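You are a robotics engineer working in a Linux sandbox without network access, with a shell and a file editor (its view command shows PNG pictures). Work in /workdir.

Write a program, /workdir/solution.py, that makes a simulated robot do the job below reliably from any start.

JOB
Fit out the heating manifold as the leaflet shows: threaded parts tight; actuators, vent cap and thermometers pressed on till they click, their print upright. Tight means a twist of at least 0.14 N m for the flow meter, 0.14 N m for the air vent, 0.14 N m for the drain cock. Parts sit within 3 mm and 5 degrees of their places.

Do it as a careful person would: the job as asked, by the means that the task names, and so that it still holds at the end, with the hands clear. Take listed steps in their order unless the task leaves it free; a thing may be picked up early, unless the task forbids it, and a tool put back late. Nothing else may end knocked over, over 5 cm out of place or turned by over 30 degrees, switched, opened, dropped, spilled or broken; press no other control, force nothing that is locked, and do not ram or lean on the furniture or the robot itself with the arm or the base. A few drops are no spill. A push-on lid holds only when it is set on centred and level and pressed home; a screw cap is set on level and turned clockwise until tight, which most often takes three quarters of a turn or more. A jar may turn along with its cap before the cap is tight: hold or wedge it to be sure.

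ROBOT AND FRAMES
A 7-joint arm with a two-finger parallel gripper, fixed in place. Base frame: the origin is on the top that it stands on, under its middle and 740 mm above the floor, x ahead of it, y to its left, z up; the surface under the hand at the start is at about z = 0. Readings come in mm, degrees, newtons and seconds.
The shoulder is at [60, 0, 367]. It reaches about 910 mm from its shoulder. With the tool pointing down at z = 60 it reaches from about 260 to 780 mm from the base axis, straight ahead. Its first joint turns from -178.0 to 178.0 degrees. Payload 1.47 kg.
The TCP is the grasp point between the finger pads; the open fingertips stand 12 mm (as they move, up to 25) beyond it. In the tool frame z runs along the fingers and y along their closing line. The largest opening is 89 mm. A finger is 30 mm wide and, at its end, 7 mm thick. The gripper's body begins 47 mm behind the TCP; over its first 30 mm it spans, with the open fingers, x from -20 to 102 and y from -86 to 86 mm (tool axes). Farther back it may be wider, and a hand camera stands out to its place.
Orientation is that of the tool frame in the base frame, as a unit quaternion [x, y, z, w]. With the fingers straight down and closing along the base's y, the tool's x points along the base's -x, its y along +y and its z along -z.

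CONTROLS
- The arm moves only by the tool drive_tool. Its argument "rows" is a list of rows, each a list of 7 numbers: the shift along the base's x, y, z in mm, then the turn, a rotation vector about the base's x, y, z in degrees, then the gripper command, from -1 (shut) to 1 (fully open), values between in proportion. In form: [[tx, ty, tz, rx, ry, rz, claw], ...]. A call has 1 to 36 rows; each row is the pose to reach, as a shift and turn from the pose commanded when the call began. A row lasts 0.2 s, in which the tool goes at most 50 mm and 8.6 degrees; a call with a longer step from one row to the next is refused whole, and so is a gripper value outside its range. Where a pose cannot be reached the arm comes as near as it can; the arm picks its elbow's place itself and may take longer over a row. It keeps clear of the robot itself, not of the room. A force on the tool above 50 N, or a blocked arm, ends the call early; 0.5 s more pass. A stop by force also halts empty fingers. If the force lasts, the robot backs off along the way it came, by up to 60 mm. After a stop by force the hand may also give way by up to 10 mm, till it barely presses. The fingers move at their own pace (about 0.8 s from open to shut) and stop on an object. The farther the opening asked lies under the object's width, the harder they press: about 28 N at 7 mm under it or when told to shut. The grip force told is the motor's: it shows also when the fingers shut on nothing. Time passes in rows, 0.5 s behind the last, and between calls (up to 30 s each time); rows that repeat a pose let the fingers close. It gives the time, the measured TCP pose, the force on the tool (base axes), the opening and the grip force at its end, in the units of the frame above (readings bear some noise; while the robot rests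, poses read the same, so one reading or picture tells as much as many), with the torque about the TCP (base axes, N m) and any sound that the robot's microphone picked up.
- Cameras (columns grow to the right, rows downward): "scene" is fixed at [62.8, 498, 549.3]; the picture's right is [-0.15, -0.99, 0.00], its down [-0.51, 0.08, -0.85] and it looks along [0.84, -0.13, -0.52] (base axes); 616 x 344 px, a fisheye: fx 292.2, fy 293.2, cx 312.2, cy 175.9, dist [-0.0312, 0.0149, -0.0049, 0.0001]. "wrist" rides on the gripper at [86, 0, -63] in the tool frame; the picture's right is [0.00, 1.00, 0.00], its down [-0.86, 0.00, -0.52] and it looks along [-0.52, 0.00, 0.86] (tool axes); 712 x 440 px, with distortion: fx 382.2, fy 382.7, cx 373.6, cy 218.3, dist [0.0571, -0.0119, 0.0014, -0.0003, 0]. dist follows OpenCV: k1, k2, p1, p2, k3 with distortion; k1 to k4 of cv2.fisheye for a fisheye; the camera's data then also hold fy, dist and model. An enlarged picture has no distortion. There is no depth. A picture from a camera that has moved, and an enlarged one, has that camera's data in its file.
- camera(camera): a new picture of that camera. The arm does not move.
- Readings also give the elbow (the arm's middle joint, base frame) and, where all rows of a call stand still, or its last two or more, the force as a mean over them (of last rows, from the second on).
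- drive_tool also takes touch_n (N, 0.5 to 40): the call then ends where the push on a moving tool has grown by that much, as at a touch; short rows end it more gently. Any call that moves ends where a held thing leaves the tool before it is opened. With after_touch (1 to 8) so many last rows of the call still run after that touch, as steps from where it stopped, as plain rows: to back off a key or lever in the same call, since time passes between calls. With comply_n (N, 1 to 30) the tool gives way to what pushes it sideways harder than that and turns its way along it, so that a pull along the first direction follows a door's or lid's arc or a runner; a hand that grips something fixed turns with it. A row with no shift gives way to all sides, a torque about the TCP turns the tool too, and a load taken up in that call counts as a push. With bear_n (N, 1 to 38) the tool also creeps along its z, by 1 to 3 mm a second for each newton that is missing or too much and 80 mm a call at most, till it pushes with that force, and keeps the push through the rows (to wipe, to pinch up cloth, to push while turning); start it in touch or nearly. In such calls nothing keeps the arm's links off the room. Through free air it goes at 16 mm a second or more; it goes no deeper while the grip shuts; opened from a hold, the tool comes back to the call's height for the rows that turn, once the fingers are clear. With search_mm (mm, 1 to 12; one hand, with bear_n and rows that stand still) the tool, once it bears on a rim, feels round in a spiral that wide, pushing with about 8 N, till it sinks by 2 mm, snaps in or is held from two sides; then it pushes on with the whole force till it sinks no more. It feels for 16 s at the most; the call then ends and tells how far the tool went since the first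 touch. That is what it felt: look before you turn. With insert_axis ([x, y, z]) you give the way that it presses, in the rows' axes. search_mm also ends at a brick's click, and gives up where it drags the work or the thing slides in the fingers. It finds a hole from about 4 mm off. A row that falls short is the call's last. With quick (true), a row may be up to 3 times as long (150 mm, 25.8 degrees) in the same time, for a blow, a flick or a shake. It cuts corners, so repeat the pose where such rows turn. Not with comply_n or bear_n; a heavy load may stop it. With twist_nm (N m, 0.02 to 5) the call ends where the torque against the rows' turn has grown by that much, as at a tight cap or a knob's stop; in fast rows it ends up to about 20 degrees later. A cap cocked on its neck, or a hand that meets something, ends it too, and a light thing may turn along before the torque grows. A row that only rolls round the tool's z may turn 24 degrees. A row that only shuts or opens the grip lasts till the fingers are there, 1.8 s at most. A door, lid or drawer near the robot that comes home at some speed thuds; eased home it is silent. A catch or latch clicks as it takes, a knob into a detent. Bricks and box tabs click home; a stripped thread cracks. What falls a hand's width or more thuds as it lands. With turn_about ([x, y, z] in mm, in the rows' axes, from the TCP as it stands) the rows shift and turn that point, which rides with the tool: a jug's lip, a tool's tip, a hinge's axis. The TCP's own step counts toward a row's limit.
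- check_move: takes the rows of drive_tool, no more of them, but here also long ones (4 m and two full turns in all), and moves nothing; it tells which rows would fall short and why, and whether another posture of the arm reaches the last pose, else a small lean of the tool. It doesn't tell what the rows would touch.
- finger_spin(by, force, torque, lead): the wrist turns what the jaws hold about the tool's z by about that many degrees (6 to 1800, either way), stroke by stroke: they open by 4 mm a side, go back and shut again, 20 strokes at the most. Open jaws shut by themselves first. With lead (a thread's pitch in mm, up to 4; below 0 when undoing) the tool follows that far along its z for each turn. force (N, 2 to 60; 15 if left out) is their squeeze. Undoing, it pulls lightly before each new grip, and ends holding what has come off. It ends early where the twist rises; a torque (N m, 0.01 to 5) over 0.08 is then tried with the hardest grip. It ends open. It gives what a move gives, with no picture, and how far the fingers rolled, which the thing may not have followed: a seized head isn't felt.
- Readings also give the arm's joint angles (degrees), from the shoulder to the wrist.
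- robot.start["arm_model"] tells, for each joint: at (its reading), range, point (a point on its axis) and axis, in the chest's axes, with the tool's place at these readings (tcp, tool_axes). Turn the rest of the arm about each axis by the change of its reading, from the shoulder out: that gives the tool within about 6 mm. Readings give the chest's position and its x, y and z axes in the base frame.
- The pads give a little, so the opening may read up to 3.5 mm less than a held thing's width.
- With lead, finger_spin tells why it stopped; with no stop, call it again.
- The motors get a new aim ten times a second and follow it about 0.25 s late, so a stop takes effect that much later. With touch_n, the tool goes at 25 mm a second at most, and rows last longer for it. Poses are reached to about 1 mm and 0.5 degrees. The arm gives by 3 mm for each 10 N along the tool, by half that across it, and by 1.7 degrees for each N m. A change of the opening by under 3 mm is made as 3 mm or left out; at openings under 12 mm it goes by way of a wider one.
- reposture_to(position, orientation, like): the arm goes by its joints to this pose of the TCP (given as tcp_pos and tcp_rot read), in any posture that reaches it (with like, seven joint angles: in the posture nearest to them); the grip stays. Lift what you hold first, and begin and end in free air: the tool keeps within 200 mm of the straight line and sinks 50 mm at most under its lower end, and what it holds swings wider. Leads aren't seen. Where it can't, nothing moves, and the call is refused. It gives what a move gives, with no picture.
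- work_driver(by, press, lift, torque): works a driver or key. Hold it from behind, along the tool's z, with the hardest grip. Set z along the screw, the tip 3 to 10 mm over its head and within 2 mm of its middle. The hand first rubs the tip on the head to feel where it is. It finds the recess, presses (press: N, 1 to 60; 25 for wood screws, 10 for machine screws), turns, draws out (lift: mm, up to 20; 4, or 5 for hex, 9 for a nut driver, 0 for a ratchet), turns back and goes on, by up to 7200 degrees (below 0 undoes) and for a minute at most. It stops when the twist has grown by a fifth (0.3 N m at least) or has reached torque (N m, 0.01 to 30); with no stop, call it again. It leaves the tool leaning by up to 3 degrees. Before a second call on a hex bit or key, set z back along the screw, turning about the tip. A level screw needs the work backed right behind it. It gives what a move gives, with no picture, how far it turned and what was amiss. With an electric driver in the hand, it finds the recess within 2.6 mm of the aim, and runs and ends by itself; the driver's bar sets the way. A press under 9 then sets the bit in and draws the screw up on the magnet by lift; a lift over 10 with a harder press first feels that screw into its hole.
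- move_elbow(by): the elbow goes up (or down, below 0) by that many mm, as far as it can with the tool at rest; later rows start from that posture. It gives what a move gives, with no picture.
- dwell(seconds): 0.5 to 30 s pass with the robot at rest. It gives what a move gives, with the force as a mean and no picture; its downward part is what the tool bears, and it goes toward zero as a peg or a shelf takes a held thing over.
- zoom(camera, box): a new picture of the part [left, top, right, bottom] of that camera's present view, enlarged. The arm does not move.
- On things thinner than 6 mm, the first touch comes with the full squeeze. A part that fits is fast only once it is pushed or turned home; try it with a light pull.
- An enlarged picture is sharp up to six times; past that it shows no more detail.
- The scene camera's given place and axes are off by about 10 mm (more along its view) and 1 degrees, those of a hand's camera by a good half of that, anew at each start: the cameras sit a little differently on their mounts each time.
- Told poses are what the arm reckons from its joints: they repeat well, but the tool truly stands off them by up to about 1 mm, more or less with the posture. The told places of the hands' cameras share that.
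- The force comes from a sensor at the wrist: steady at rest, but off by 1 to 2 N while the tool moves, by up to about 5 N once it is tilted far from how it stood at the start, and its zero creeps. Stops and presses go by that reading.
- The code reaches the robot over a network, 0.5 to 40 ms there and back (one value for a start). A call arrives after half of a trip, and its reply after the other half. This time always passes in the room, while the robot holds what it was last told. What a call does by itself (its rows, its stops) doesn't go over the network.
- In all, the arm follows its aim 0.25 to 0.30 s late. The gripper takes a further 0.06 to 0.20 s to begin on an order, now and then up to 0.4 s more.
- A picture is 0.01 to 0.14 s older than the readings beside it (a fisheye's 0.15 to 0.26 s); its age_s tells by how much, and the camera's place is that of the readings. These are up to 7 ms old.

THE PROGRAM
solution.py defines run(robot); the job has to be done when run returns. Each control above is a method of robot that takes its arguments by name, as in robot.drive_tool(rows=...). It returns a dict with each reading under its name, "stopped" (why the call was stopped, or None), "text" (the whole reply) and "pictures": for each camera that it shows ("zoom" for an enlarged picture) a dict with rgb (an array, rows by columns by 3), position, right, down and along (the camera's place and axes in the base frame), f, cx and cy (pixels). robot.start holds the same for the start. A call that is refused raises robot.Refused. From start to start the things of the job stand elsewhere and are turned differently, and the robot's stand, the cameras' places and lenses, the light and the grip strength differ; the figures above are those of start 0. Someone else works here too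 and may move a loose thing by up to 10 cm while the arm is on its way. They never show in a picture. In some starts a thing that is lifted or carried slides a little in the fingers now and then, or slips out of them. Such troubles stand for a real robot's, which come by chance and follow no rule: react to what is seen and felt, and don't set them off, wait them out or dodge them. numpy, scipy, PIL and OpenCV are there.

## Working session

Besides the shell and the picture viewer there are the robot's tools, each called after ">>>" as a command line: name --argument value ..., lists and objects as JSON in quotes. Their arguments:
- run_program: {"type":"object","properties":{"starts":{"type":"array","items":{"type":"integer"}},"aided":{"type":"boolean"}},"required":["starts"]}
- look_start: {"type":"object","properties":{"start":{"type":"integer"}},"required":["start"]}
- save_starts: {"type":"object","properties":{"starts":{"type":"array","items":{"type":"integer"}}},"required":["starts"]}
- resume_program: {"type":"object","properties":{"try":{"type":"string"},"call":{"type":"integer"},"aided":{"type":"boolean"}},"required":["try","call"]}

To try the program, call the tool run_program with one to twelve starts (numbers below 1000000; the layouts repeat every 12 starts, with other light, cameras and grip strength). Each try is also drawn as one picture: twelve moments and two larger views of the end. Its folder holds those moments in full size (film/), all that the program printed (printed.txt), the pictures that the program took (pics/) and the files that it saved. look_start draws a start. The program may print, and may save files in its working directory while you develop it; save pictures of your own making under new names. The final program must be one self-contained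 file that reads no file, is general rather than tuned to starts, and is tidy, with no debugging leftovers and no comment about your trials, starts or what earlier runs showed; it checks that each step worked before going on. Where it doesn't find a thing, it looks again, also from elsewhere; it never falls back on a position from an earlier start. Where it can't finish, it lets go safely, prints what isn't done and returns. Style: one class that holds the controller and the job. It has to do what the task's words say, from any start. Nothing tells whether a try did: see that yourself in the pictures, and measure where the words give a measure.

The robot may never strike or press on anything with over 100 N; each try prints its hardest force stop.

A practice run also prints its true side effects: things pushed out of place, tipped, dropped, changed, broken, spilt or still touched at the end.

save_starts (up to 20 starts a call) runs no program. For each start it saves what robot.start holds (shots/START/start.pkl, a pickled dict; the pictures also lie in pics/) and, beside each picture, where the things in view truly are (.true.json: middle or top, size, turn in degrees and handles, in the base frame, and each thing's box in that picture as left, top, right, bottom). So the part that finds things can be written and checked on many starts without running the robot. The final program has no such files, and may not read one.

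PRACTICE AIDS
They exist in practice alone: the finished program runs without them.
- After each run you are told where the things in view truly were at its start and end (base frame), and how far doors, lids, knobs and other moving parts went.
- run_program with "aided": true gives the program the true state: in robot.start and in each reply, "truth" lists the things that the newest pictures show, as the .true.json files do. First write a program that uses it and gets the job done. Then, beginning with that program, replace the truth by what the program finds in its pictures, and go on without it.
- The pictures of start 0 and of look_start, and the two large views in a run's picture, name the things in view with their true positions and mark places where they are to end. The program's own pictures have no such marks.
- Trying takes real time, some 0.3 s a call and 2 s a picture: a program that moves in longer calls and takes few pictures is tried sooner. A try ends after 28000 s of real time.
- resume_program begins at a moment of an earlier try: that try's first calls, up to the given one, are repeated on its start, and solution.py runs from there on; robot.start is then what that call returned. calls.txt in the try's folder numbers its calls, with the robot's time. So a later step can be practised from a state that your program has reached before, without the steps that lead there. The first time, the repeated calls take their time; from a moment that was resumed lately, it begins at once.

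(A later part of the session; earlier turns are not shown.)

```bash
cd /workdir && sed -n 330,600p dev/b_vis.py
```

```text
    return sum(edge_fit(view, carried(places, points), carried(places, ways, False)).mean(1) for view in views)


def find_manifold(view):
    """Rough (x, y, yaw) of the manifold from its red and blue handles, or None."""
    spots, found = manifold_spots(), [(None, 0.45)]
    reds, blues = (unproject(view, peaks(view.fits[colour] > 0, 5, 0.25), 67) for colour in (RED, BLUE))
    for red in reds:
        for blue in blues:
            if abs(np.linalg.norm(red - blue) - 96) < 14:
                yaw = bearing(red - blue)
                guess = np.r_[((red + blue) / 2 - 169 * heading(yaw + 90))[:2], yaw]
                found.append(climb(lambda places: paint_score([view], spots, places), guess, (10, 10, 3), 6, 150))
    return max(found, key=lambda item: item[1])[0]


def find_leaflet(views, manifold):
    """(x, y, yaw) of the leaflet, which stands like a tent behind the manifold, or None."""
    face = [(-96.5 * (1 - share), y, 265 * share, WHITE) for share in (0.02, 0.1, 0.25, 0.5) for y in range(-204, 205, 24)]
    spots = np.array(face + patch((-103, -115), range(-200, 201, 20), 0, TABLE)
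                     + patch((-95, -85, -75), (-235, -218, 218, 235), 0, TABLE))
    lines = [((-96.5, -210, 0), (-96.5, 210, 0))] + [((-96.5, y, 0), (0, y, 265)) for y in (-210, 210)]
    guess = manifold + 300 * heading(manifold[2])
    place, score = climb(lambda places: paint_score(views, spots, places), guess, (50, 60, 10), 7, 300)
    return climb(lambda places: line_score(views, lines, places), place, (4, 6, 1), 5, 200)[0] if score > 0.4 else None


def find_holders(views, manifold):
    """(x, y, yaw) of the wooden boards on the table."""
    spots = np.array(patch((-48, -24, 0, 24, 48), range(-82, 83, 18), 14, WOOD)
                     + patch((-66, 66), range(-80, 81, 16), 0, TABLE) + patch(range(-48, 49, 16), (-101, 101), 0, TABLE))
    rim = [(-55, -90, 14), (55, -90, 14), (55, 90, 14), (-55, 90, 14)]
    lines = list(zip(rim, rim[1:] + rim[:1]))
    cells = carried(manifold, np.mgrid[-370:370:10, -590:590:10, 14:15].reshape(3, -1).T)
    wood = np.max([colour_fit(view, view.fits, cells, WOOD) - np.maximum(colour_fit(view, view.fits, cells, WHITE), 0)
                   for view in views], 0).reshape(74, 118)
    found = []
    for column, row in peaks(wood > 0, 4, 0.5)[:5].astype(int):
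        guesses = np.array([[*cells[0, row * 118 + column, :2], yaw] for yaw in range(0, 180, 15)])
        place, score = climb(lambda places: paint_score(views, spots, places),
                             guesses[paint_score(views, spots, guesses).argmax()], (14, 14, 7), 6, 100)
        if score > 0.45:
            found.append(climb(lambda places: line_score(views, lines, places), place, (3, 3, 1.5), 5, 120)[0])
    return found


def placed(place, solids):
    """Solids given in the frame (x, y, yaw) of a thing on the table, in the base frame."""
    rot = turn(Z * place[2])
    return [np.r_[rot @ s[:3] + place * [1, 1, 0], (rot @ s[3:12].reshape(3, 3)).ravel(), s[12:]] for s in solids]


def manifold_solids(place):
    solids = [box([0, y, 2], [96, 14, 2]) for y in (-90, 90)]
    for x in (48, -48):
        solids += [box([x, -3, 38], [19, 150, 18]), box([x, 169, 62], [6, 22, 7])]
        solids += [box([x, y, 10], [19, 14, 10]) for y in (-90, 90)]
        solids += [cylinder(np.array([x, 0, 38.0]), Y, 146, 197, 19.5)]
        solids += [cylinder(np.array([x, y, 38.0]), -X, 0, 34, 12.8) for y in (-60, 0, 60)]
    solids += [cylinder(port, Z, -20, 0, radii[-1]) for port, radii in PORTS]
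    solids += [cylinder(port, Z, -20, -10, 19) for port, radii in PORTS if radii == VALVE[1]]
    return placed(place, solids)


def bench_solids(place):
    """The walls behind and beside the bench that the manifold is screwed to, and what stands at its far end."""
    return placed(place, [box([620, 0, 500], [200, 1200, 500]), box([0, 830, 500], [1200, 200, 500]),
                          box([0, -900, 70], [900, 290, 70]), box([365, -520, 55], [60, 95, 55])])


def leaflet_solids(place):
    faces = [box([side * 48, 0, 132], [4, 212, 143], turn(Y * -20 * side)) for side in (1, -1)]
    return placed(place, faces + [box([0, 0, 70], [40, 210, 70])])


def holder_solid(place):
    return placed(place, [box([0, 0, 8], [56, 91, 8])])[0]


def part_solids(part):
    """Cylinders round a part, the corners of its hexagon included."""
    outline, nut = KINDS[part.kind].outline, KINDS[part.kind].nut
    steps = [(h0, h1, max(r0, r1)) for (h0, r0, _), (h1, r1, _) in zip(outline, outline[1:]) if h1 > h0]
    bands = []
    for low, high, radius in steps:
        radius *= 1.15 if (low, high) == nut else 1
        if bands and abs(bands[-1][2] - radius) < 1.1:
            bands[-1] = (bands[-1][0], high, max(radius, bands[-1][2]))
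        else:
            bands.append((low, high, radius))
    return [cylinder(part.foot, part.axis, *band) for band in bands]


def middle(part):
    return part.foot + part.axis * length(part.kind) / 2


def overlap(a, b):
    """Whether two sightings are too close to be different parts."""
    ends = [part.foot + part.axis * np.linspace(5, length(part.kind) - 5, 5)[:, None] for part in (a, b)]
    widths = [max(point[1] for point in KINDS[part.kind].outline) for part in (a, b)]
    return np.linalg.norm((ends[0][:, None] - ends[1])[..., :2], axis=-1).min() < max(max(widths), 0.6 * sum(widths))


def sighting(view, fits, kind, foot, axis):
    """A part at a pose, with how much of it the view shows and how well."""
    looks, frames = facing(view, kind, foot[None], axis[None])
    agree = colour_fit(view, fits, looks.spots @ frames + foot, looks.paint)[0].astype(float)
    body, shown = looks.paint != TABLE, agree != 0
    groups = [agree[(looks.paint == paint) & shown] for paint in set(looks.paint[body])]
    match = [group.mean() for group in groups if len(group) > 0.08 * body.sum()] or [-1]
    halo = agree[~body & shown]
    return Record(kind=kind, foot=foot, axis=axis, shown=shown[body].mean(), match=np.mean(match),
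                  apart=halo.mean() if len(halo) else 0, score=part_colour_score(view, fits, kind, foot[None], axis[None])[0])


def settle(view, fits, kind, tilt, spot, spread):
    """A sighting of a resting part at the spot near a guess where its edges fit the view best."""
    spot, outline = climb(lambda spots: part_edge_score(view, kind, *resting(kind, tilt, spots)),
                          spot, spread * np.array([1, 1, 3 * bool(tilt % 180)]), 4 + (spread > 1), int(60 * spread ** 1.7))
    (foot,), (axis,) = resting(kind, tilt, spot[None])
    part = sighting(view, fits, kind, foot, axis)
    part.tilt, part.outline = tilt, outline
    part.worth = part.score * (outline + 0.1) ** 2 * (1 if tilt == KINDS[kind].rests[0] else 0.7)
    return part


def parts_at(view, fits, kind, tilt, pixel):
    """Sightings of a part that rests with a tilt and has its mark near a pixel."""
    def score(spots):
        return part_colour_score(view, fits, kind, *resting(kind, tilt, spots))

    _, height, radius = KINDS[kind].mark
    steps = (-14, -7, 0, 7, 14) if radius > 20 else (-5, 0, 5)
    guesses = []
    for way in range(0, 360, 30) if tilt % 180 else [0]:
        (foot,), (axis,) = resting(kind, tilt, np.array([[0.0, 0, way]]))
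        mark = foot + axis * height
        spots = np.r_[(unproject(view, pixel, mark[2])[0] - mark)[:2], way] + [(x, y, 0) for x in steps for y in steps]
        scores = score(spots)
        guesses.append((scores.max(), spots[scores.argmax()]))
    guesses.sort(key=lambda guess: -guess[0])
    other_way = [guess for guess in guesses if angle(heading(guess[1][2]), heading(guesses[0][1][2])) > 100]
    for best, spot in guesses[:1] + other_way[:1]:
        if best > -60 and best >= min(guesses[0][0], 0.6 * guesses[0][0]):
            spot = climb(score, spot, (3, 3, 10 * bool(tilt % 180)), 4, 40)[0]
            (foot,), (axis,) = resting(kind, tilt, spot[None])
            part = sighting(view, fits, kind, foot, axis)
            if part.match > 0.1 and part.shown > 0.45 and part.score > 30:
                yield settle(view, fits, kind, tilt, spot, 0.9)


def find_parts(view, fits, kinds):
    """The parts that a view shows resting on the table."""
    found = []
    scale = view.focal[0] * max(-view.axes[2, 2], 0.5) / view.place[2]
    for kind in kinds:
        material, _, radius = KINDS[kind].mark
        for pixel in peaks(fits[material] > 0, 0.5 * radius * scale, 2.4 / radius if radius > 20 else 0.18)[:12]:
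            for tilt in KINDS[kind].rests:
                found += parts_at(view, fits, kind, tilt, pixel)
    kept = []
    for part in sorted(found, key=lambda part: -part.worth):
        if part.outline > 0.12 and not any(overlap(part, other) for other in kept):
            kept.append(part)
    return [part for part in kept if part.match > 0.25 and part.apart > 0.2 and part.shown > 0.6
            and part.outline > (0.15 if part.kind == 'air vent' else 0.33)]


def find_rim(view, middle, radii, reach):
    """Best middle of level concentric edges within reach of a guess, and how well they show."""
    points, ways = (np.vstack(part) for part in zip(*(circle(r, 0, np.arange(0, 360, 12)) for r in radii)))
    for span in (reach, reach / 8):
        steps = np.linspace(-span, span, 17)
        middles = middle + np.array([(x, y, 0) for x in steps for y in steps])
        scores = edge_fit(view, middles[:, None] + points, ways).mean(1)
        middle = middles[scores.argmax()]
    return middle, scores.max()


def calibrate(views, mount, place):
    """Refines the camera's mount and the manifold's place together, from the ports' rims in all views."""
    guess = first = np.r_[mount, place]
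    ports = np.array([port for port, _ in PORTS])
    for reach in (14, 5, 2):
        sightings = []
        for view in views:
            aim(view, guess[:7])
            seen = []
            for k, port in enumerate(carried(guess[7:], ports)[0]):
                if sample(view.clear.astype(np.float32), project(view, port + circle(16, 0, np.arange(0, 360, 45))[0])[None]).min() > 0.9:
                    middle, score = find_rim(view, port, PORTS[k][1], reach)
                    if score > 0.2:
                        seen.append((k, project(view, middle)))
            if seen:
                sightings.append((view, [k for k, _ in seen], np.array([pixel for _, pixel in seen])))

        def misses(x):
            world = carried(x[7:], ports)[0]
            errors = [(project(aim(view, x[:7]), world[seen]) - pixels).ravel() for view, seen, pixels in sightings]
            return np.concatenate(errors + [(x - first)[:7] / [30, 30, 30, 6, 6, 6, 1]])

        result = least_squares(misses, guess, loss='cauchy', f_scale=0.7)
        guess = result.x
    for view in views:
        aim(view, guess[:7])
    return guess[:7], guess[7:], int((np.abs(result.fun[:-7]) < 0.7).sum()) // 2


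def dial_marks():
    """Points on a dial's ticks and letters and on the blank between them, with the print upright along y."""
    strokes = [(-7.8, -7.4, -4.4, -7.4), (-6.1, -7.4, -6.1, -10.9), (-3.4, -7.3, -3.4, -10.9), (0.4, -7.3, 0.4, -10.9),
               (3.5, -7.3, 3.5, -10.9), (5.2, -7.3, 5.2, -10.9), (0.8, -7.4, 2, -10.7), (3.1, -7.4, 2, -10.7),
               (5.6, -7.4, 7.2, -7.4), (5.6, -9.2, 7.2, -9.2)] + [(-3, y, -0.8, y) for y in (-7.4, -9, -10.7)]
    letters = np.vstack([np.linspace((a, b, 0), (c, d, 0), 4) for a, b, c, d in strokes])
    ticks = np.vstack([circle(r, 0, np.arange(-30, 211, 30))[0] for r in np.linspace(12.8, 15.6, 8)])
    blank = np.vstack([circle(r, 0, np.r_[-15:200:30, 225:316:10])[0] for r in (13.5, 15)])
    return np.vstack([letters, ticks]), blank


def read_dial(view, centre):
    """The bearing in which a level dial's print points up, and how clearly the view shows it."""
    scale = view.focal[0] / np.linalg.norm(view.place - centre)
    grey = view.rgb[..., 0].astype(np.float32)
    paper = cv2.morphologyEx(grey, cv2.MORPH_CLOSE, np.ones((int(1.6 * scale) | 1,) * 2))
    ink = np.tanh((paper - grey) / (paper + 20) / 0.12) * (paper > 70) * view.clear
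    marks, blank = dial_marks()

    def score(guesses, blur):
        image = cv2.GaussianBlur(ink.astype(np.float32), (0, 0), blur * scale)
        dark, light = (sample(image, project(view, centre + guesses[:, None, :3] + points @ about_z(np.radians(-guesses[:, 3]))))
                       for points in (marks, blank))
        return dark.mean(1) - light.mean(1)

    guesses = np.mgrid[-2.5:2.6:0.5, -2.5:2.6:0.5, 0:1, 0:360:2].reshape(4, -1).T
    guess = guesses[score(guesses, 0.35).argmax()]
    guess, clarity = climb(lambda rows: score(rows, 0.15), guess, (0.4, 0.4, 0.8, 1.5), 6, 300)
    return guess[3] + 90, clarity


def refit_held(view, kind, foot, axis):
    """The pose of a held part that best fits a view, if it may have slid and turned between the pads."""
    rot, scale = view.tool_rot, view.focal[0] / 110
    pivot, sharp = view.tool_pos + 15 * rot[:, 2], view.edges

    def poses(slides):
        swings = Rotation.from_rotvec(slides[:, 3:] * rot[:, 1], degrees=True).as_matrix()
        return pivot + swings @ (foot - pivot) + slides[:, :3] @ rot.T, swings @ axis

    slide = np.zeros(4)
    for blur, spread, tries in ((0.8, (3, 0.3, 4, 7), 1500), (0.3, (1, 0.3, 1.2, 2.5), 400), (0.12, (0.3, 0.15, 0.4, 1), 300)):
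        view.edges = cv2.GaussianBlur(sharp, (0, 0), blur * scale)
        slide, score = climb(lambda slides: part_edge_score(view, kind, *poses(slides)), slide, spread, 3, tries)
    (foot,), (axis,) = poses(slide[None])
    return Record(foot=foot, axis=axis, slide=slide, outline=score)
```

```bash
cd /workdir && cat dev/b_grip.py
```

```text
# ---------------------------------------------------------------- grasps

# width: what the fingers close on, between the heights of band; pad: height of the middle of the grip;
# floor: the fingers stay above it.
GRIPS = {
    'flow meter': Record(width=21, band=(17, 28), pad=24, floor=18.5),
    'drain cock': Record(width=28.5, band=(43, 54), pad=48, floor=20),
    'air vent': Record(width=34.5, band=(21, 55), pad=46, floor=20),
    'actuator': Record(width=40, band=(9, 48), pad=38, floor=12),
    'valve insert': Record(width=22, band=(15, 24), pad=23, floor=8),
    'lock ring': Record(width=30.3, band=(0, 14), pad=11, floor=3),
    'vent cap': Record(width=15, band=(0, 12), pad=11.5, floor=3),
    'red thermometer': Record(width=39, band=(17, 28), pad=25, floor=17),
    'blue thermometer': Record(width=39, band=(17, 28), pad=25, floor=17),
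}
SIDE_GRIPS = {'flow meter': Record(width=15, band=(29, 60), pad=41, floor=31)}
LEANS = (0, 15, 30, 45, 55, 65, 75)
ALL_LEANS = LEANS + (90, 105, 120, 135)
UPRIGHT_FIRST = [(0, 0)] + [(lean, flip) for lean in (15, 30, 45) for flip in (0, 1)]
# A slanted hand follows a part that snaps in with less of a blow than an upright one.
SLANTED_FIRST = sorted(UPRIGHT_FIRST, key=lambda item: -item[0])
TABLE_TOP = box([0, 0, -100], [2000, 2000, 100])
HOVER = 70


def hold_of(kind, lean, flip):
    """Tool orientation and position in the part's frame, for a hand that leans off the axis towards x."""
    grip, tilt = SIDE_GRIPS.get(kind, GRIPS[kind]) if lean > 20 else GRIPS[kind], turn(Y * lean)
    sine, cosine = tilt[0, 2], tilt[2, 2]
    tip = Z * (grip.pad if lean < 90 else np.mean(grip.band)) - 8 * tilt[:, 2]
    if lean < 90:
        tip[2] = max(tip[2], grip.floor + 15 * sine)
    return Record(kind=kind, width=grip.width, band=grip.band, lean=lean, flip=flip,
                  rot=tilt @ tool_down(180 * flip), pos=tip + tilt[:, 2] * fingertip(grip.width))


def touch_of(height, opening, lean, flip):
    """Tool orientation and position in the part's frame for fingertips that rest on it at a height."""
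    tilt = turn(Y * lean)
    return Record(lean=lean, rot=tilt @ tool_down(180 * flip), pos=Z * height + tilt @ [-15 * bool(lean), 0, fingertip(opening)])


def contact(hold):
    """The length along which the pads touch a held part."""
    heights = np.arange(*hold.band, 0.5)
    x, _, z = ((heights[:, None] * Z - hold.pos) @ hold.rot).T
    back = fingertip(hold.width) - z
    return 0.5 * ((back > 0.5) & (back < 25) & (np.abs(x) < 14.5)).sum()


def part_frames(axis):
    """Frames of a part with that axis, each with its roll off the one whose x points up."""
    up = Z - axis * axis[2]
    if np.linalg.norm(up) < 0.3:
        return [(frame_along(axis) @ turn(Z * roll), 0) for roll in range(0, 360, 15)]
    return [(np.c_[unit(up), np.cross(axis, unit(up)), axis] @ turn(Z * roll), roll) for roll in (0, 15, -15, 30, -30)]


def lowest(spheres, rot, pos):
    return (carry_spheres(spheres, rot, pos)[:, 2] - spheres[:, 3]).min()


def off_table(opening, rot, pos):
    """Whether the hand's links and body stay clear of the table."""
    spheres = hand_spheres(opening)
    return lowest(spheres[spheres[:, 3] > 10], rot, pos) > 2


def grasps(part, leans):
    """Ways to close the fingers round a part that keep the hand off the table."""
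    lying = abs(part.axis[2]) < 0.95
    for lean in leans:
        for flip in (0, 1) if lean or lying else (0,):
            for frame, roll in part_frames(part.axis):
                hold = hold_of(part.kind, lean, flip)
                rot, fingers = frame @ hold.rot, np.vstack([hand_spheres(hold.width), hand_spheres(hold.width + 14)])
                rise = max(0, 1.5 - lowest(fingers[fingers[:, 3] < 10], rot, part.foot + frame @ hold.pos))
                hold.pos += X * rise / frame[2, 0] if lying else Z * rise / frame[2, 2]
                pos = part.foot + frame @ hold.pos
                if rot[2, 2] < -0.25 and contact(hold) > 4 and off_table(hold.width + 14, rot, pos):
                    cost = 0.15 * lean + 0.6 * abs(roll) + 1.5 * rise + 5 * max(0, 9 - contact(hold))
                    yield Record(hold=hold, rot=rot, pos=pos, back=-rot[:, 2] * HOVER, cost=cost)


@lru_cache(maxsize=None)
def skin(kind):
    """Points all over a part, in its frame."""
    outline = np.array(KINDS[kind].outline, float)[:, :2]
    rings = np.vstack([np.linspace(a, b, 2 + int(np.linalg.norm(b - a) / 2.5)) for a, b in zip(outline, outline[1:])])
    return np.vstack([circle(radius, height, np.linspace(0, 360, 4 + int(3 * radius)))[0] for height, radius in rings])


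def pinch(part, setting):
    """A plain pinch from above, whichever way the part lies, for a setting (yaw, pitch, shift, depth), or None."""
    frame, rot = part_frames(part.axis)[0][0], tool_down(*setting[:2])
    tip = middle(part) + rot @ [setting[2], 0, setting[3]]
    tip += rot[:, 2] * max(0, 1.5 + 15 * abs(rot[2, 0]) - tip[2]) / rot[2, 2]
    points = (part.foot + skin(part.kind) @ frame.T - tip) @ rot
    points = points[(np.abs(points[:, 0]) < 16) & (points[:, 2] < 0.7)]
    if len(points) < 2 or abs(setting[1]) > 50:
        return None
    low, high = points[:, 1].min(), points[:, 1].max()
    sides = [points[np.abs(points[:, 1] - y) < 0.3][:, ::2] for y in (low, high)]
    bite = min(-side[:, 1].min() for side in sides)
    skew = np.linalg.norm(sides[0][:, None] - sides[1], axis=2).min() / (high - low + 1e-6)
    if bite < 2 or skew > 0.25 or high - low > 76 or max(abs(side[:, 0].mean()) for side in sides) > 12:
        return None
    width = round(high - low)
    pos = tip + rot @ [0, (low + high) / 2, -fingertip(width)]
    hold = Record(kind=part.kind, width=width, lean=None, flip=None, rot=frame.T @ rot, pos=(pos - part.foot) @ frame)
    cost = 30 * skew + 2 * max(0, 6 - bite) + 0.6 * abs(setting[2]) + 0.05 * abs(setting[1]) + 10 * (width < 6)
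    return Record(hold=hold, rot=rot, pos=pos, back=-rot[:, 2] * HOVER, cost=cost, setting=setting)


def pinches(part, solids, near=None):
    """The pinches that leave the hand most room: anywhere, or close to a given setting."""
    def merit(setting):
        grasp = pinch(part, setting)
        if grasp is None or not off_table(grasp.hold.width + 6, grasp.rot, grasp.pos):
            return -1000
        return 8 * sweep_gap(solids, hand_spheres(grasp.hold.width + 6), grasp.rot, grasp.pos, grasp.back / 2, 5) - grasp.cost

    starts = [near]
    if near is None:
        starts = [max((np.array([yaw + by, 0, shift, depth]) for by in (-15, 0, 15) for shift in (-8, 0, 8)
                       for depth in (-11, -3, 6, 14)), key=merit) for yaw in range(0, 360, 45)]
    for start in sorted(starts, key=merit)[-4:]:
        setting, best = climb(lambda rows: np.array([merit(row) for row in rows]), start, (8, 10, 4, 3), 4, 30)
        if best > -1000:
            yield pinch(part, setting)


def held_spheres(hold):
    """Spheres in the tool frame that take in a held part."""
    spheres = []
    for band in part_solids(Record(kind=hold.kind, foot=np.zeros(3), axis=Z)):
        radius, half = band[12], band[14]
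        size = max(min(radius, half), 3)
        rim = circle(radius - size, 0, np.arange(0, 360, 45))[0] if radius > size + 1 else np.zeros((1, 3))
        for height in np.linspace(size - half, half - size, int(half / size + 0.5)) if half > size else [0]:
            spheres += [(*((band[:3] + Z * height + point - hold.pos) @ hold.rot), size) for point in rim]
    return np.array(spheres)


def sweep_gap(solids, spheres, rot, pos, way, cap=12):
    """Least gap of spheres that ride with the tool while it shifts from pos by way."""
    stops = pos + np.linspace(0, 1, 2 + int(np.linalg.norm(way) / 14))[:, None] * way
    return clearance(solids, carry_spheres(spheres, rot, stops), spheres[:, 3], cap).min()


def beside(solids, foot):
    """The solids without those that a part with its foot there stands on or in."""
    return solids[np.linalg.norm(solids[:, :2] - foot[:2], axis=1) > 4]
```

```bash
cd /workdir && cat dev/c_job.py
```

```text
# ---------------------------------------------------------------- the job

# The leaflet's order: each part with its port.
STEPS = ([('flow meter', port) for port in (1, 2, 3)] + [('lock ring', port) for port in (1, 2, 3)]
         + [('drain cock', 5), ('air vent', 0), ('vent cap', 0)]
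         + [('valve insert', port) for port in (6, 7, 8)] + [('actuator', port) for port in (6, 7, 8)]
         + [('blue thermometer', 9), ('red thermometer', 4)])

# Heights of the part's foot above its port: where it is clear of what stands there, where it begins to go in
# and where it ends.  The fingertips, opened by straddle, press on the part at the height top.
FITS = {
    'flow meter': Record(clear=0, rim=0, home=-9, top=61, straddle=0, finish='screw'),
    'drain cock': Record(clear=0, rim=0, home=-9, top=55, straddle=0, finish='screw'),
    'air vent': Record(clear=0, rim=0, home=-9, top=63, straddle=0, finish='screw'),
    'lock ring': Record(clear=52, rim=20, home=8, top=14, straddle=19, finish='press'),
    'valve insert': Record(clear=0, rim=0, home=-15, top=25, straddle=8, finish='press'),
    'vent cap': Record(clear=54, rim=54, home=46, top=14, straddle=0, finish='click'),
    'actuator': Record(clear=14, rim=0, home=-10, top=53, straddle=0, finish='click'),
    'blue thermometer': Record(clear=0, rim=0, home=-16, top=29, straddle=0, finish='dial'),
    'red thermometer': Record(clear=0, rim=0, home=-16, top=29, straddle=0, finish='dial'),
}
THREAD_LEAD = 1.5
TIGHT = 0.14


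class Trouble(Exception):
    """A step did not work out."""


class Hopeless(Trouble):
    """Trying a step again would not help."""


class ManifoldFitter:
    """The arm's controller and the job."""

    def __init__(self, robot):
        self.robot = robot
        self.state = robot.start
        self.opening = FULL_OPENING
        self.held = None
        self.random = np.random.default_rng(0)
        self.room = ROBOT_STAND
        self.keep_out = [box([0, 0, 140], [2000, 2000, 150])]
        self.loose, self.fitted, self.misses, self.barred = [], [], [], []
        self.steps = [Record(kind=kind, port=port, part=None, sure=False, problem='not begun') for kind, port in STEPS]
        self.clicks, self.given_up = 0, set()
        self.manifold = self.table_colour = None
        picture = self.lens = robot.start['pictures']['wrist']
        self.camera_rot = self.rot.T @ camera_axes(picture)
        self.mount = np.r_[(picture['position'] - self.pos) @ self.rot, turn_between(np.eye(3), self.camera_rot), 0]

    # ------------------------------------------------------------ readings

    def call(self, control, **arguments):
        reply = getattr(self.robot, control)(**arguments)
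        if 'tcp_pos' in reply:
            self.state = reply
        self.clicks += any(word in str(reply.get('heard')) for word in ('snap', 'click'))
        return reply

    @property
    def pos(self):
        return np.array(self.state['tcp_pos'], float)

    @property
    def rot(self):
        return Rotation.from_quat(self.state['tcp_rot']).as_matrix()

    @property
    def joints(self):
        return np.array(self.state['joint angles'], float)

    @property
    def force(self):
        return np.array(self.state['wrist_force'], float)

    @property
    def claw(self):
        return float(np.clip(2 * self.opening / FULL_OPENING - 1, -1, 1))

    # ------------------------------------------------------------ moving

    def obstacles(self, but=None):
        parts = [part for part in self.loose + self.fitted if part is not but]
        return np.array(self.room + self.keep_out + [solid for part in parts for solid in part_solids(part)])

    def hand(self):
        spheres = hand_spheres(round(self.state['opening']))
        return spheres if self.held is None else np.vstack([spheres, held_spheres(self.held)])

    def set_fingers(self, opening):
        self.opening = opening
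        return self.nudge()

    def nudge(self, shift=0 * Z, swing=0 * Z, step=40, arc=8, settle=0, **options):
        """Shifts and turns the tool evenly, then stands still for settle rows."""
        count = int(np.clip(np.ceil(max(np.linalg.norm(shift) / step, np.linalg.norm(swing) / arc)), 1, 36 - settle))
        rows = [[*(np.r_[shift, swing] * min(k / count, 1)).tolist(), self.claw] for k in range(1, count + settle + 1)]
        return self.call('drive_tool', rows=rows, **options)

    def drive(self, pos, rot=None, pivot=None, **options):
        """Moves the tool so that it, or a pivot that rides with it, goes in a straight line."""
        rot = self.rot if rot is None else rot
        if pivot is not None:
            options['turn_about'] = (pivot - self.pos).tolist()
            pos = pos + (rot @ self.rot.T - np.eye(3)) @ (pivot - self.pos)
        return self.nudge(pos - self.pos, turn_between(self.rot, rot), **options)

    def orbit(self, pivot, degrees, sink=0, **options):
        """Turns the tool anticlockwise about an upright axis."""
        return self.nudge(-Z * sink, Z * degrees, turn_about=(pivot - self.pos).tolist(), **options)

    def push(self, force, floor):
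        """Presses down in small steps, yielding sideways, up to a force, a height or a click; gives the height."""
        rest, given, clicks = self.force, np.zeros(3), self.clicks
        for _ in range(60):
            load = self.force - rest
            if load[2] > force - 1.5 or self.pos[2] < floor or self.clicks > clicks:
                break
            shift = np.r_[0.1 * load[:2], -np.clip(0.3 * (min(force, 24) - load[2]), 0.7, 2)]
            given += shift
            if self.nudge(shift)['stopped']:
                return self.pos[2]
        height = self.pos[2]
        self.nudge(-given * [1, 1, 0] + 0.36 * Z * (self.force - rest)[2])
        return height

    def can_drive(self, poses):
        """Whether the arm would follow tool poses from where it stands; if not, its posture is avoided from now on."""
        rows = [[*(pos - self.pos).tolist(), *turn_between(self.rot, rot).tolist(), self.claw] for pos, rot in poses]
        short = 'would fall short' in self.call('check_move', rows=rows)
        self.barred += [self.joints] * short
        return not short

    def arm_gaps(self, q, solids, hand):
        """How much room the arm has in each posture; next to one that has failed, it has none."""
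        return np.min([arm_clearance(solids, q, hand)] + [3 * np.abs(q - barred).max(1) - 20 for barred in self.barred], 0)

    def gaps(self, q, solids, hand):
        tool = carry_spheres(hand, *link_frames(q)[3])
        return np.minimum(clearance(solids, tool, hand[:, 3]), self.arm_gaps(q, solids, hand))

    def route(self, goal, margin):
        """Postures to pass on the way to goal, with straight joint moves between them, or None."""
        start, solids, hand = self.joints, np.vstack([self.obstacles(), TABLE_TOP]), self.hand()
        ends = self.gaps(np.array([start, goal]), solids, hand)

        def free(a, b):
            q = np.linspace(a, b, 3 + int(np.abs(b - a).max() / 3))
            eased = [gap - 2 + 0.6 * np.abs(q - end).max(1) for gap, end in zip(ends, (start, goal))]
            return (self.gaps(q, solids, hand) > np.minimum(margin, np.minimum(*eased))).all()

        def lifted(q, by):
            rot, pos = link_frames(q)[3]
            higher = follow(q, pos + Z * by, rot)
            return q if higher is None else higher

        ways = [[]]
        for by in (60, 130, 220):
            a, b = lifted(start, by), lifted(goal, by)
            ways += [[lifted((start + goal) / 2, by)], [a], [b], [a, b]]
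        for way in ways:
            if all(free(a, b) for a, b in zip([start] + way, way + [goal])):
                return way + [goal]
        trees = [[[start]], [[goal]]]
        for attempt in range(500):
            near, far = trees[attempt % 2], trees[1 - attempt % 2]
            aim = start + (goal - start) * self.random.random() + self.random.normal(0, 12 + attempt / 12, 7)
            branch = min(near, key=lambda way: np.linalg.norm(way[-1] - aim))
            aim = np.clip(aim, JOINT_LOW, JOINT_HIGH)
            aim = branch[-1] + (aim - branch[-1]) * min(1, 45 / np.abs(aim - branch[-1]).max())
            if not free(branch[-1], aim):
                continue
            near.append(branch + [aim])
            other = min(far, key=lambda way: np.linalg.norm(way[-1] - aim))
            if free(aim, other[-1]):
                way = near[-1] + other[::-1]
                way = way[::-1] if attempt % 2 else way
                short, at = [], 0
                while at < len(way) - 1:
                    at = next(k for k in range(len(way) - 1, at, -1) if k == at + 1 or free(way[at], way[k]))
                    short.append(way[at])
                return short
        return None

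    def swing_to(self, goal, halvings=5):
        """Moves by the joints in legs so short that the arm takes the straight way; tells whether it got there."""
        start = self.joints
        path = link_frames(np.linspace(start, goal, 9))[3][1]
        if (np.linalg.norm(path - np.linspace(path[0], path[-1], 9), axis=1).max() < 90
                and path[:, 2].min() > path[[0, -1], 2].min() - 25):
            rot, pos = link_frames(goal)[3]
            try:
                reply = self.call('reposture_to', position=pos.tolist(), like=goal.tolist(),
                                  orientation=Rotation.from_matrix(rot).as_quat().tolist())
                if reply['stopped']:
                    raise Trouble('a move was stopped: ' + reply['stopped'])
                return True
            except self.robot.Refused:
                if np.abs(goal - start).max() < 15 or not halvings:
                    self.barred.append(goal)
                    return False
        return bool(halvings) and self.swing_to((start + goal) / 2, halvings - 1) and self.swing_to(goal, halvings - 1)

    def travel(self, goal):
        """Goes to a posture without touching anything; tells whether it got there."""
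        for _ in range(3):
            way = self.route(goal, 22) or self.route(goal, 9)
            if way is None:
                break
            if all(self.swing_to(q) for q in way):
                return True
        self.barred.append(goal)
        return False

    def best_postures(self, pos, rot, solids, hand, margin=10):
        """Clear postures for a tool pose with their costs, the handiest first."""
        q = postures(pos, rot)
        if not len(q):
            return []
        cost = awkwardness(q) + 0.12 * np.abs(q - self.joints).sum(1)
        order = np.argsort(cost)[:60:2]
        gap = self.arm_gaps(q[order], solids, hand)
        cost = cost[order] + 1.5 * np.maximum(0, 30 - gap)
        return [(cost[k], q[order[k]]) for k in np.argsort(cost) if gap[k] > margin]

    def reach(self, pos, rot, ways, solids, hand):
        """Cost and postures for a tool pose and its shifts by each of ways, or None."""
        solids = np.vstack([solids, TABLE_TOP])
        for cost, q in self.best_postures(pos, rot, solids, hand, 6)[:4]:
            others = [follow(q, pos + way, rot) for way in ways]
            if all(other is not None for other in others):
                if self.arm_gaps(np.array([q] + others), solids, hand).min() > 6:
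                    return cost, [q] + others
        return None

    # ------------------------------------------------------------ looking

    def snap(self, zoom_on=None, span=0):
        """A view from the wrist camera; with zoom_on, an enlarged one of span mm round that point."""
        if zoom_on is None:
            picture = self.call('camera', camera='wrist')['pictures']['wrist']
        else:
            plain = self.lens
            local = (zoom_on - self.pos - self.rot @ self.mount[:3]) @ self.rot @ turn(self.mount[3:6])
            size = np.array(plain['rgb'].shape[1::-1])
            half = np.minimum(size / size[1] * max(plain['f'] * span / 2 / local[2], 38), size / 2 - 1)
            centre = np.clip(local[:2] / local[2] * plain['f'] + (plain['cx'], plain['cy']), half, size - half - 1)
            picture = self.call('zoom', camera='wrist', box=np.r_[centre - half, centre + half].astype(int).tolist())['pictures']['zoom']
        view = aim(make_view(picture, self.pos, camera_axes(picture) @ self.camera_rot.T, self.state['opening']), self.mount)
        return view if self.table_colour is None else develop(view, self.table_colour)

    def in_sight(self, target, eye):
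        ray = target + unit(eye - target) * np.arange(24, np.linalg.norm(eye - target), 8)[:, None]
        return clearance(self.obstacles_fixed(), ray[None], np.array([7.0]))[0] > 0

    def look_at(self, target, distance, slants=(0, 18, 35), bearings=range(0, 360, 30)):
        """Takes the camera to where it sees a point, from that far and that much off the vertical."""
        solids, hand = self.obstacles(), self.hand()
        sight = turn(self.mount[3:6]) @ unit([0, -0.12, 1])
        upright = np.degrees(np.arctan2(-sight[0], sight[2]))
        options = []
        for rank, slant in enumerate(slants):
            for yaw in bearings:
                rot = tool_down(yaw, upright - slant)
                pos = target - rot @ (self.mount[:3] + sight * distance)
                if (self.in_sight(target, pos + rot @ self.mount[:3])
                        and sweep_gap(np.vstack([solids, TABLE_TOP]), hand, rot, pos, 0 * Z, 25) > 18):
                    options += [(cost + 25 * rank, q) for cost, q in self.best_postures(pos, rot, solids, hand, 15)[:1]]
        for _, q in sorted(options, key=lambda option: option[0])[:4]:
            if self.travel(q):
                return self.snap()
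        return None

    def open_ground(self, view):
        """Mask of the pixels in which a view shows the bench's top with nothing fixed before it."""
        top = carried(self.manifold, np.array([[x, y, 0] for x in (-375, 410) for y in (-600, 600)]))[0]
        return view.clear & cover(view, [top]) & ~cover(view, map(corners, self.obstacles_fixed()))

    def obstacles_fixed(self):
        return self.room + [solid for part in self.fitted for solid in part_solids(part)]

    def note_parts(self, view):
        """Brings the list of loose parts up to date with a view; gives the mask of the ground that it shows."""
        ground = self.open_ground(view)
        fits = view.fits * ground
        for part in list(self.loose):
            now = sighting(view, fits, part.kind, part.foot, part.axis)
            if now.shown > 0.6 and now.match < -0.2:
                self.loose = [other for other in self.loose if other is not part]
        for part in find_parts(view, fits, [kind for kind in KINDS if self.to_fit(kind)]):
            part.trust = part.shown ** 2 * (part.outline + part.match) / np.linalg.norm(view.place - part.foot) ** 0.5
            same = [other for other in self.loose if overlap(part, other)]
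            if all(part.trust > 0.8 * other.trust for other in same):
                self.loose = [other for other in self.loose if not overlap(part, other)] + [part]
        return ground

    def to_fit(self, kind):
        """How many parts of a kind are still to be fitted."""
        return sum(step[0] == kind for step in STEPS) - sum(part.kind == kind for part in self.fitted)

    def misses_at(self, part):
        """How often a grasp has failed where a part seems to be."""
        return sum(kind == part.kind and np.linalg.norm(place - middle(part)) < 12 for kind, place in self.misses)

    def known(self, kind):
        return [part for part in self.loose if part.kind == kind and self.misses_at(part) < 3]

    def missing(self):
        return [kind for kind in KINDS if len(self.known(kind)) < self.to_fit(kind)]

    def search(self, wanted, near=None, views=()):
        """Looks over the bench, then again from closer and other sides, until wanted() holds."""
        cells = carried(self.manifold, np.mgrid[-350:390:20, -580:581:20, 12:13].reshape(3, -1).T)[0]
        cells = cells[clearance(self.room, cells[:, None], np.array([6.0])) > 0]
        for distance, slants in ((440, (0, 18, 35, -18)), (300, (22, -15, 40, 0))):
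            unseen = cells

            def left_out_by(view):
                shown = cv2.erode(self.note_parts(view).astype(np.float32), np.ones((5, 5)))
                shown[:25] = shown[-25:] = shown[:, :25] = shown[:, -25:] = 0
                return unseen[(sample(shown, project(view, unseen)[None])[0] < 0.5)
                              | (np.linalg.norm(unseen - view.place, axis=1) > 1.4 * distance)] if len(unseen) else unseen

            for view in views:
                unseen = left_out_by(view)
            views = ()
            for _ in range(16):
                if wanted() or len(unseen) < 3:
                    break
                crowd = np.exp(-(np.linalg.norm(unseen[:, None] - unseen, axis=2) / (0.3 * distance)) ** 2).sum(1)
                centre = self.manifold * [1, 1, 0] if near is None else near
                target = unseen[(crowd * np.exp(-np.linalg.norm(unseen - centre, axis=1) / 250)).argmax()]
                view = self.look_at(target, distance, slants)
                unseen = unseen[np.linalg.norm(unseen - target, axis=1) > 50]
                if view is not None:
                    unseen = left_out_by(view)
            if wanted():
                return True
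        return False

    def survey(self):
        """Finds the manifold, calibrates the camera on its ports, and finds what else is on the bench."""
        self.drive(self.pos * [1, 1, 0] + Z * 400)
        views, place = [], None
        for radius, pitch in ((370, 28), (430, 10)):
            for direction in (45, 15, -15, -45, -75, 75, -110, -140):
                pos, rot = SHOULDER * [1, 1, 0] + heading(direction) * radius + Z * 400, tool_down(direction - 90, pitch)
                if place is None and any(self.travel(q) for _, q in self.best_postures(pos, rot, self.obstacles(), self.hand())[:3]):
                    views.append(self.snap())
                    self.table_colour = np.median(np.vstack([brownish(view.rgb) for view in views]), 0)
                    place = find_manifold(develop(views[-1], self.table_colour))
        if place is None:
            raise Trouble('the manifold was not found')
        self.room = self.room + bench_solids(place)
        centre = place * [1, 1, 0] + Z * 70
        for side in (90, -90, 0, 180):
            views.append(self.look_at(centre, 400, (25, 15, 35), place[2] + side + np.array([0, 25, -25])))
        views = [view for view in views if view is not None]
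        self.table_colour = np.median(np.vstack([brownish(view.rgb) for view in views]), 0)
        views = [develop(view, self.table_colour) for view in views]
        self.mount, self.manifold, _ = calibrate(views, self.mount, place)
        leaflet = find_leaflet(views, self.manifold)
        if leaflet is None:
            raise Trouble('the leaflet was not found')
        self.room = ROBOT_STAND + bench_solids(self.manifold) + manifold_solids(self.manifold) + leaflet_solids(leaflet)
        self.keep_out = [box([0, 0, 30], [2000, 2000, 35])]
        for side in range(0, 360, 60):
            views.append(self.look_at(self.port(2) if side % 120 else self.port(1), 220, (24, 12), place[2] + side + np.array([0, 20, -20])))
        views = [view for view in views if view is not None]
        self.mount, self.manifold, agreeing = calibrate(views, self.mount, self.manifold)
        if agreeing < 20:
            raise Trouble('the camera could not be calibrated on the manifold')
        self.room = ROBOT_STAND + bench_solids(self.manifold) + manifold_solids(self.manifold) + leaflet_solids(leaflet)
        self.room += [holder_solid(holder) for holder in find_holders(views, self.manifold)]
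        self.search(lambda: not self.missing(), views=views)
        self.keep_out = []

    def port(self, number):
        return carried(self.manifold, PORTS[number][0][None])[0, 0]
```

```bash
cd /workdir && sed -n 1,300p dev/d_job.py
```

```text
    def locate(self, part, view):
        """The present sighting of a loose part in a close view, or None."""
        self.forget(part)
        fits = view.fits * self.note_parts(view)
        again = settle(view, fits, part.kind, part.tilt, np.r_[middle(part)[:2], bearing(part.axis)], 3)
        again.trust = part.trust
        rivals = [other for other in self.loose if overlap(other, again)]
        if again.outline + 0.25 * np.clip(again.match, 0, 0.6) > 0.42 and all(other.outline < again.outline - 0.08 for other in rivals):
            self.loose = [other for other in self.loose if not overlap(other, again)] + [again]
        return next((other for other in self.loose if other.kind == part.kind and overlap(other, part)), None)

    def forget(self, part):
        self.loose = [other for other in self.loose if other is not part]
        self.fitted = [other for other in self.fitted if other is not part]

    # ------------------------------------------------------------ planning

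    def pick_options(self, part, candidates):
        """The grasps with room for the hand on its way in and for the part on its way out, the best first."""
        solids, options = self.obstacles(but=part), []
        for grasp in candidates:
            width = grasp.hold.width
            gaps = {extra: sweep_gap(solids, hand_spheres(width + extra), grasp.rot, grasp.pos, grasp.back) for extra in (12, 6)}
            extra = 12 if gaps[12] > 3 else 6
            if gaps[extra] < 0.8:
                continue
            loaded = np.vstack([hand_spheres(width), held_spheres(grasp.hold)])
            for aside in [0 * Z] + [heading(way) * far for far in (8, 16) for way in range(0, 360, 45)]:
                out_gap, up = max(((sweep_gap(solids, loaded, grasp.rot, grasp.pos + aside + 2 * Z, way, 6), way)
                                   for way in (Z * HOVER, grasp.back)), key=lambda item: item[0])
                if out_gap > (2 if aside.any() else 0):
                    grasp.opening, grasp.out, grasp.ways = width + extra, [aside + 2 * Z, up], [grasp.back, aside + up]
                    grasp.cost += 5 * max(0, 8 - gaps[12]) + 3 * (6 - out_gap) + np.linalg.norm(aside)
                    options.append(grasp)
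                    break
        return sorted(options, key=lambda grasp: grasp.cost)

    def place_options(self, hold, target, but):
        """Ways to bring a held part down to one of a target's poses and let go of it, the best first."""
        solids, closed, opened = self.obstacles(but), hand_spheres(hold.width), hand_spheres(hold.width + 10)
        options = []
        for frame, foot in target.poses:
            rot, pos = frame @ hold.rot, foot + frame @ hold.pos
            if rot[2, 2] < -0.1 and lowest(closed, rot, pos) > 0.5 and off_table(hold.width + 10, rot, pos):
                ways, others = [Z * target.rise, -rot[:, 2] * 50], beside(solids, foot)
                gap = min(sweep_gap(others, closed, rot, pos, ways[0]), sweep_gap(others, opened, rot, pos, ways[1]))
                if gap > 2.5:
                    options.append(Record(frame=frame, foot=foot, rot=rot, pos=pos, ways=ways, cost=5 * max(0, 10 - gap)))
        return sorted(options, key=lambda option: option.cost)

    def best_reachable(self, options, opening, but=None, most=10):
        """The option that is cheapest with the arm's posture counted in, or None."""
        solids, found = self.obstacles(but), []
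        for option in options:
            reached = len(found) < most and self.reach(option.pos, option.rot, option.ways, solids, hand_spheres(opening))
            if reached:
                option.total, option.postures = option.cost + reached[0], reached[1]
                found.append(option)
        return min(found, key=lambda option: option.total, default=None)

    def plan_place(self, hold, target, but=None):
        return self.best_reachable(self.place_options(hold, target, but), hold.width + 10, but, 12)

    def plan_pick(self, part, options, target=None):
        """The best of a part's grasps, or None; with a target, the best one that also lets it be put there."""
        families, plans = {}, []
        for grasp in options:
            families.setdefault(id(grasp) if grasp.hold.lean is None else (grasp.hold.lean, grasp.hold.flip), []).append(grasp)
        for key, alike in families.items():
            grasp = self.best_reachable(alike, alike[0].opening, part)
            place = grasp and (self.plan_place(grasp.hold, target, part) if target else Record(total=0))
            if place:
                grasp.total += place.total + 60 * self.misses_at(part)
                plans.append(grasp)
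                if key == (0, 0) and grasp.cost < 15:
                    break
        return min(plans, key=lambda grasp: grasp.total, default=None)

    def port_target(self, step):
        fit = FITS[step.kind]
        foot = self.port(step.port) + Z * fit.home
        return Record(poses=[(frame, foot) for frame, _ in part_frames(Z)], rise=fit.clear + 14 - fit.home)

    def table_targets(self, kind, near, but=None, tilts=None):
        """Ways to rest a part on free spots of the table from which it is easy to take, the most useful first."""
        cells = carried(self.manifold, np.mgrid[-280:300:30, -500:501:30, 25:26].reshape(3, -1).T)[0]
        room = clearance(self.obstacles(but), cells[:, None], np.zeros(1), 130)
        reach = np.linalg.norm((cells - SHOULDER)[:, :2], axis=1)
        cost = 0.15 * np.linalg.norm(cells - near, axis=1) + 0.5 * np.abs(reach - 450) - 2 * room
        spots = []
        for cell in cells[np.argsort(cost)][room[np.argsort(cost)] > 50]:
            if len(spots) < 3 and all(np.linalg.norm(cell - spot) > 100 for spot in spots):
                spots.append(cell)
        for tilt in tilts or (KINDS[kind].rests[:1] if FITS[kind].finish == 'screw' else (0, 90)):
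            for spot in spots:
                ways = bearing(SHOULDER - spot) + np.array([0, 40, -40, 80, -80] if tilt else [0])
                rests = zip(*resting(kind, tilt, np.array([[*spot[:2], way] for way in ways])))
                yield Record(poses=[(frame, foot) for foot, axis in rests for frame, _ in part_frames(axis)], rise=45, tilt=tilt)

    # ------------------------------------------------------------ taking and placing

    def holding(self):
        return self.held is not None and abs(self.state['opening'] - self.held.width) < min(4, 0.6 * self.held.width)

    def within_drive(self, grasp, part):
        """Whether the arm can drive into a grasp and out of it from its present posture."""
        way, poses = [self.joints], [(grasp.pos + shift, grasp.rot) for shift in (0.8 * grasp.back, 0 * Z, grasp.ways[1])]
        for pose in poses:
            way.append(follow(way[-1], *pose))
            if way[-1] is None:
                return False
        solids = np.vstack([self.obstacles(part), TABLE_TOP])
        return arm_clearance(solids, np.array(way[1:]), hand_spheres(grasp.opening)).min() > 3 and self.can_drive(poses)

    def take(self, part, plan):
        """Picks up a loose part, after a last look at it from just before the grasp."""
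        self.set_fingers(plan.opening)
        eye = plan.pos + plan.back + plan.rot @ self.mount[:3]
        view = None if self.in_sight(middle(part), eye) else self.look_at(middle(part), 190, (0, 12, 25))
        if not self.travel(plan.postures[1]):
            raise Trouble(f'there is no free way to the {part.kind}')
        seen = self.locate(part, view or self.snap())
        self.misses.append((part.kind, middle(part)))
        if seen is None:
            raise Trouble(f'the {part.kind} is not where it was')
        if plan.hold.lean is None:
            candidates = pinches(seen, self.obstacles(but=seen), plan.setting)
        else:
            candidates = (grasp for grasp in grasps(seen, [plan.hold.lean]) if grasp.hold.flip == plan.hold.flip)
        options = self.pick_options(seen, (grasp for grasp in candidates if np.linalg.norm(grasp.pos - plan.pos) < 18
                                           and np.linalg.norm(turn_between(grasp.rot, plan.rot)) < 25))
        options.sort(key=lambda grasp: grasp.cost + np.linalg.norm(turn_between(grasp.rot, plan.rot)))
        grasp = next((grasp for grasp in options if self.within_drive(grasp, seen)), None)
        if grasp is None:
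            raise Trouble(f'the {part.kind} needs another grasp')
        self.opening = grasp.opening
        self.drive(grasp.pos + 0.8 * grasp.back, grasp.rot)
        self.drive(grasp.pos, grasp.rot, step=5, touch_n=5)
        short = (self.pos - grasp.pos) @ grasp.rot * [1, 0, 1]
        if np.linalg.norm(short) < 4:
            self.set_fingers(0)
            self.held = grasp.hold
            self.held.pos = self.held.pos + self.held.rot @ short
            if plan.hold.lean is None and self.state['opening'] > 2:
                self.held.width = round(self.state['opening'])
        if not self.holding():
            self.let_go(grasp.opening, grasp.back)
            raise Trouble(f'the fingers did not get round the {part.kind}')
        self.misses.pop()
        self.forget(seen)
        for leg in grasp.out:
            self.nudge(leg, step=15)
        self.expect_hold()

    def expect_hold(self):
        if not self.holding():
            raise Trouble(f'the {self.held.kind} slipped out of the fingers')

    def let_go(self, opening, way):
        self.held = None
        self.set_fingers(opening)
        self.nudge(way, step=15)

    def check_hold(self):
        """Looks at the held part and takes into account how it has slid."""
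        frame = self.rot @ self.held.rot.T
        foot = self.pos - frame @ self.held.pos
        view = self.snap(foot + frame[:, 2] * length(self.held.kind) / 2, length(self.held.kind) + 45)
        frame = view.tool_rot @ self.held.rot.T
        return refit_held(view, self.held.kind, view.tool_pos - frame @ self.held.pos, frame[:, 2])

    def bring_over(self, target):
        """Carries the held part to above a target; gives the way of placing it, or None."""
        for _ in range(5):
            place = self.plan_place(self.held, target)
            if place is None:
                break
            arrived = self.travel(place.postures[1])
            self.expect_hold()
            if arrived and self.can_drive([(place.pos + shift, place.rot) for shift in (-4 * Z, place.ways[1])]):
                self.check_hold()
                self.drive(place.pos + place.ways[0], place.rot)
                return place
        return None

    def put_down(self, targets):
        """Sets the held part down on the table."""
        for target in targets:
            place = self.bring_over(target)
            if place is not None:
                self.drive(place.pos - 6 * Z, place.rot, step=3, touch_n=2.5)
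                self.loose.append(Record(kind=self.held.kind, foot=place.foot, axis=place.frame[:, 2], tilt=target.tilt, trust=0, outline=0))
                return self.let_go(self.held.width + 10, place.ways[1])
        raise Trouble(f'there is no room to put the {self.held.kind} down')

    def move_aside(self, part):
        """Moves a loose part to where it is easier to take; tells whether there was a way."""
        for tilts in (None, [part.tilt]):
            options = self.pick_options(part, pinches(part, self.obstacles(but=part)) if tilts else grasps(part, ALL_LEANS))
            for target in self.table_targets(part.kind, part.foot, part, tilts) if options else ():
                plan = self.plan_pick(part, options, target)
                if plan is not None:
                    self.take(part, plan)
                    self.put_down([target, *self.table_targets(part.kind, part.foot, None, tilts)])
                    return True
        return False

    def drag(self, part):
        """Sets the fingertips on a part that cannot be gripped and draws it into the open; tells whether there was a way."""
        part = self.locate(part, self.look_at(middle(part), 190, (0, 12, 25)) or self.snap())
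        if part is None:
            return True
        solids, hand, options = self.obstacles(but=part), hand_spheres(0), []
        points = part.foot + skin(part.kind) @ part_frames(part.axis)[0][0].T
        top = points[points[:, 2] > points[:, 2].max() - 0.5].mean(0)
        ways = [heading(way) * far for far in (16, 32, 60, 90) for way in self.manifold[2] + np.arange(0, 360, 30)]
        ways = [way for way in ways if sweep_gap(solids, np.c_[points[::9], 0 * points[::9, 0]], np.eye(3), 0.1 * way + Z, 0.9 * way) > 0]
        for yaw in self.manifold[2] + np.arange(0, 360, 30):
            for shift in np.mgrid[-10:11:5, -4:5:4, 0:1].reshape(3, -1).T:
                rot = tool_down(yaw)
                pos = top + rot @ shift + Z * fingertip(0)
                gap = sweep_gap(solids, hand, rot, pos, Z * HOVER, 4)
                for way in ways if gap > 1 else ():
                    room = clearance(solids, (top * [1, 1, 0] + way + 38 * Z)[None, None], np.zeros(1), 45)[0]
                    cost = 0.05 * np.linalg.norm(way) + 0.2 * np.linalg.norm(shift) - room - 3 * gap
                    options.append(Record(pos=pos, rot=rot, ways=[Z * HOVER, way], cost=4 * cost))
        options = [option for option in sorted(options, key=lambda option: option.cost)[:300]
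                   if sweep_gap(solids, hand, option.rot, option.pos, option.ways[1]) > 1]
        plan = self.best_reachable(options[:60], 0, part)
        if plan is not None:
            self.set_fingers(0)
            if not self.travel(plan.postures[1]):
                raise Trouble(f'there is no free way to the {part.kind}')
            self.drive(plan.pos + Z * 40, plan.rot)
            self.drive(plan.pos - Z * 3, plan.rot, step=4, touch_n=3)
            self.nudge(-1.2 * Z)
            self.nudge(plan.ways[1], step=3, touch_n=15)
            self.nudge(Z * HOVER, step=15)
            self.forget(part)
            self.search(lambda: len(self.known(part.kind)) >= self.to_fit(part.kind), top * [1, 1, 0])
        return plan is not None

    def fetch(self, step):
        """Picks up a part for a step in a grasp that it can be fitted with."""
        for _ in range(6):
            if not self.known(step.kind) and not self.search(lambda: self.known(step.kind), self.pos * [1, 1, 0]):
                self.misses = []
            if not self.known(step.kind):
                raise Hopeless(f'no {step.kind} was found')
            parts, target = self.known(step.kind), self.port_target(step)
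            plans = [(part, self.plan_pick(part, self.pick_options(part, grasps(part, LEANS)), target)) for part in parts]
            plans = [(part, plan) for part, plan in plans if plan is not None]
            if plans:
                return self.take(*min(plans, key=lambda item: item[1].total))
            near = [other for other in self.loose if 0 < min(np.linalg.norm(other.foot - part.foot) for part in parts) < 110]
            if not any(self.move_aside(part) for part in parts + near) and not any(self.drag(part) for part in parts):
                break
        raise Hopeless(f'the hand cannot get at the {step.kind}')

    def ease(self, part):
        """The cost of the best grasp of a loose part."""
        plan = self.plan_pick(part, self.pick_options(part, grasps(part, ALL_LEANS)))
        return np.inf if plan is None else plan.cost

    def boxed_in(self, part):
        """Whether the hand could hardly get at a loose part any more once those before it are fitted."""
        last = max((k for k, step in enumerate(self.steps) if step.kind == part.kind), default=0)
        if np.linalg.norm(part.foot[:2] - self.manifold[:2]) > 300:
            return False
        now = self.ease(part)
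        self.keep_out = [solid for step in self.steps[:last] for solid in part_solids(
            Record(kind=step.kind, foot=self.port(step.port) + Z * FITS[step.kind].home, axis=Z))]
        later = self.ease(part)
        self.keep_out = []
        return later >= max(45, now + 15)

    def make_room(self):
        """Moves aside the parts that the work would box in."""
        tried = []
        for _ in STEPS:
            part = next((part for part in self.loose if all(np.linalg.norm(part.foot - foot) > 10 for foot in tried)
                         and self.boxed_in(part)), None)
            if part is None:
                break
            if not self.move_aside(part) and not self.drag(part):
                tried.append(part.foot)

    # ------------------------------------------------------------ fitting

    def captive(self):
        """Whether the held part is stopped on both sides when it is moved along the fingers' closing line."""
        start, side, stops = self.pos, unit(self.rot[:, 1] * [1, 1, 0]), []
        for way in (side, -side):
            if self.drive(start + 4.5 * way, step=1, touch_n=4)['stopped']:
                stops.append(self.pos)
        self.drive(np.mean(stops, 0) if len(stops) == 2 else start)
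        return len(stops) == 2 and self.holding()

    def set_in(self, step):
        """Starts the held part in its port and lets go of it."""
```

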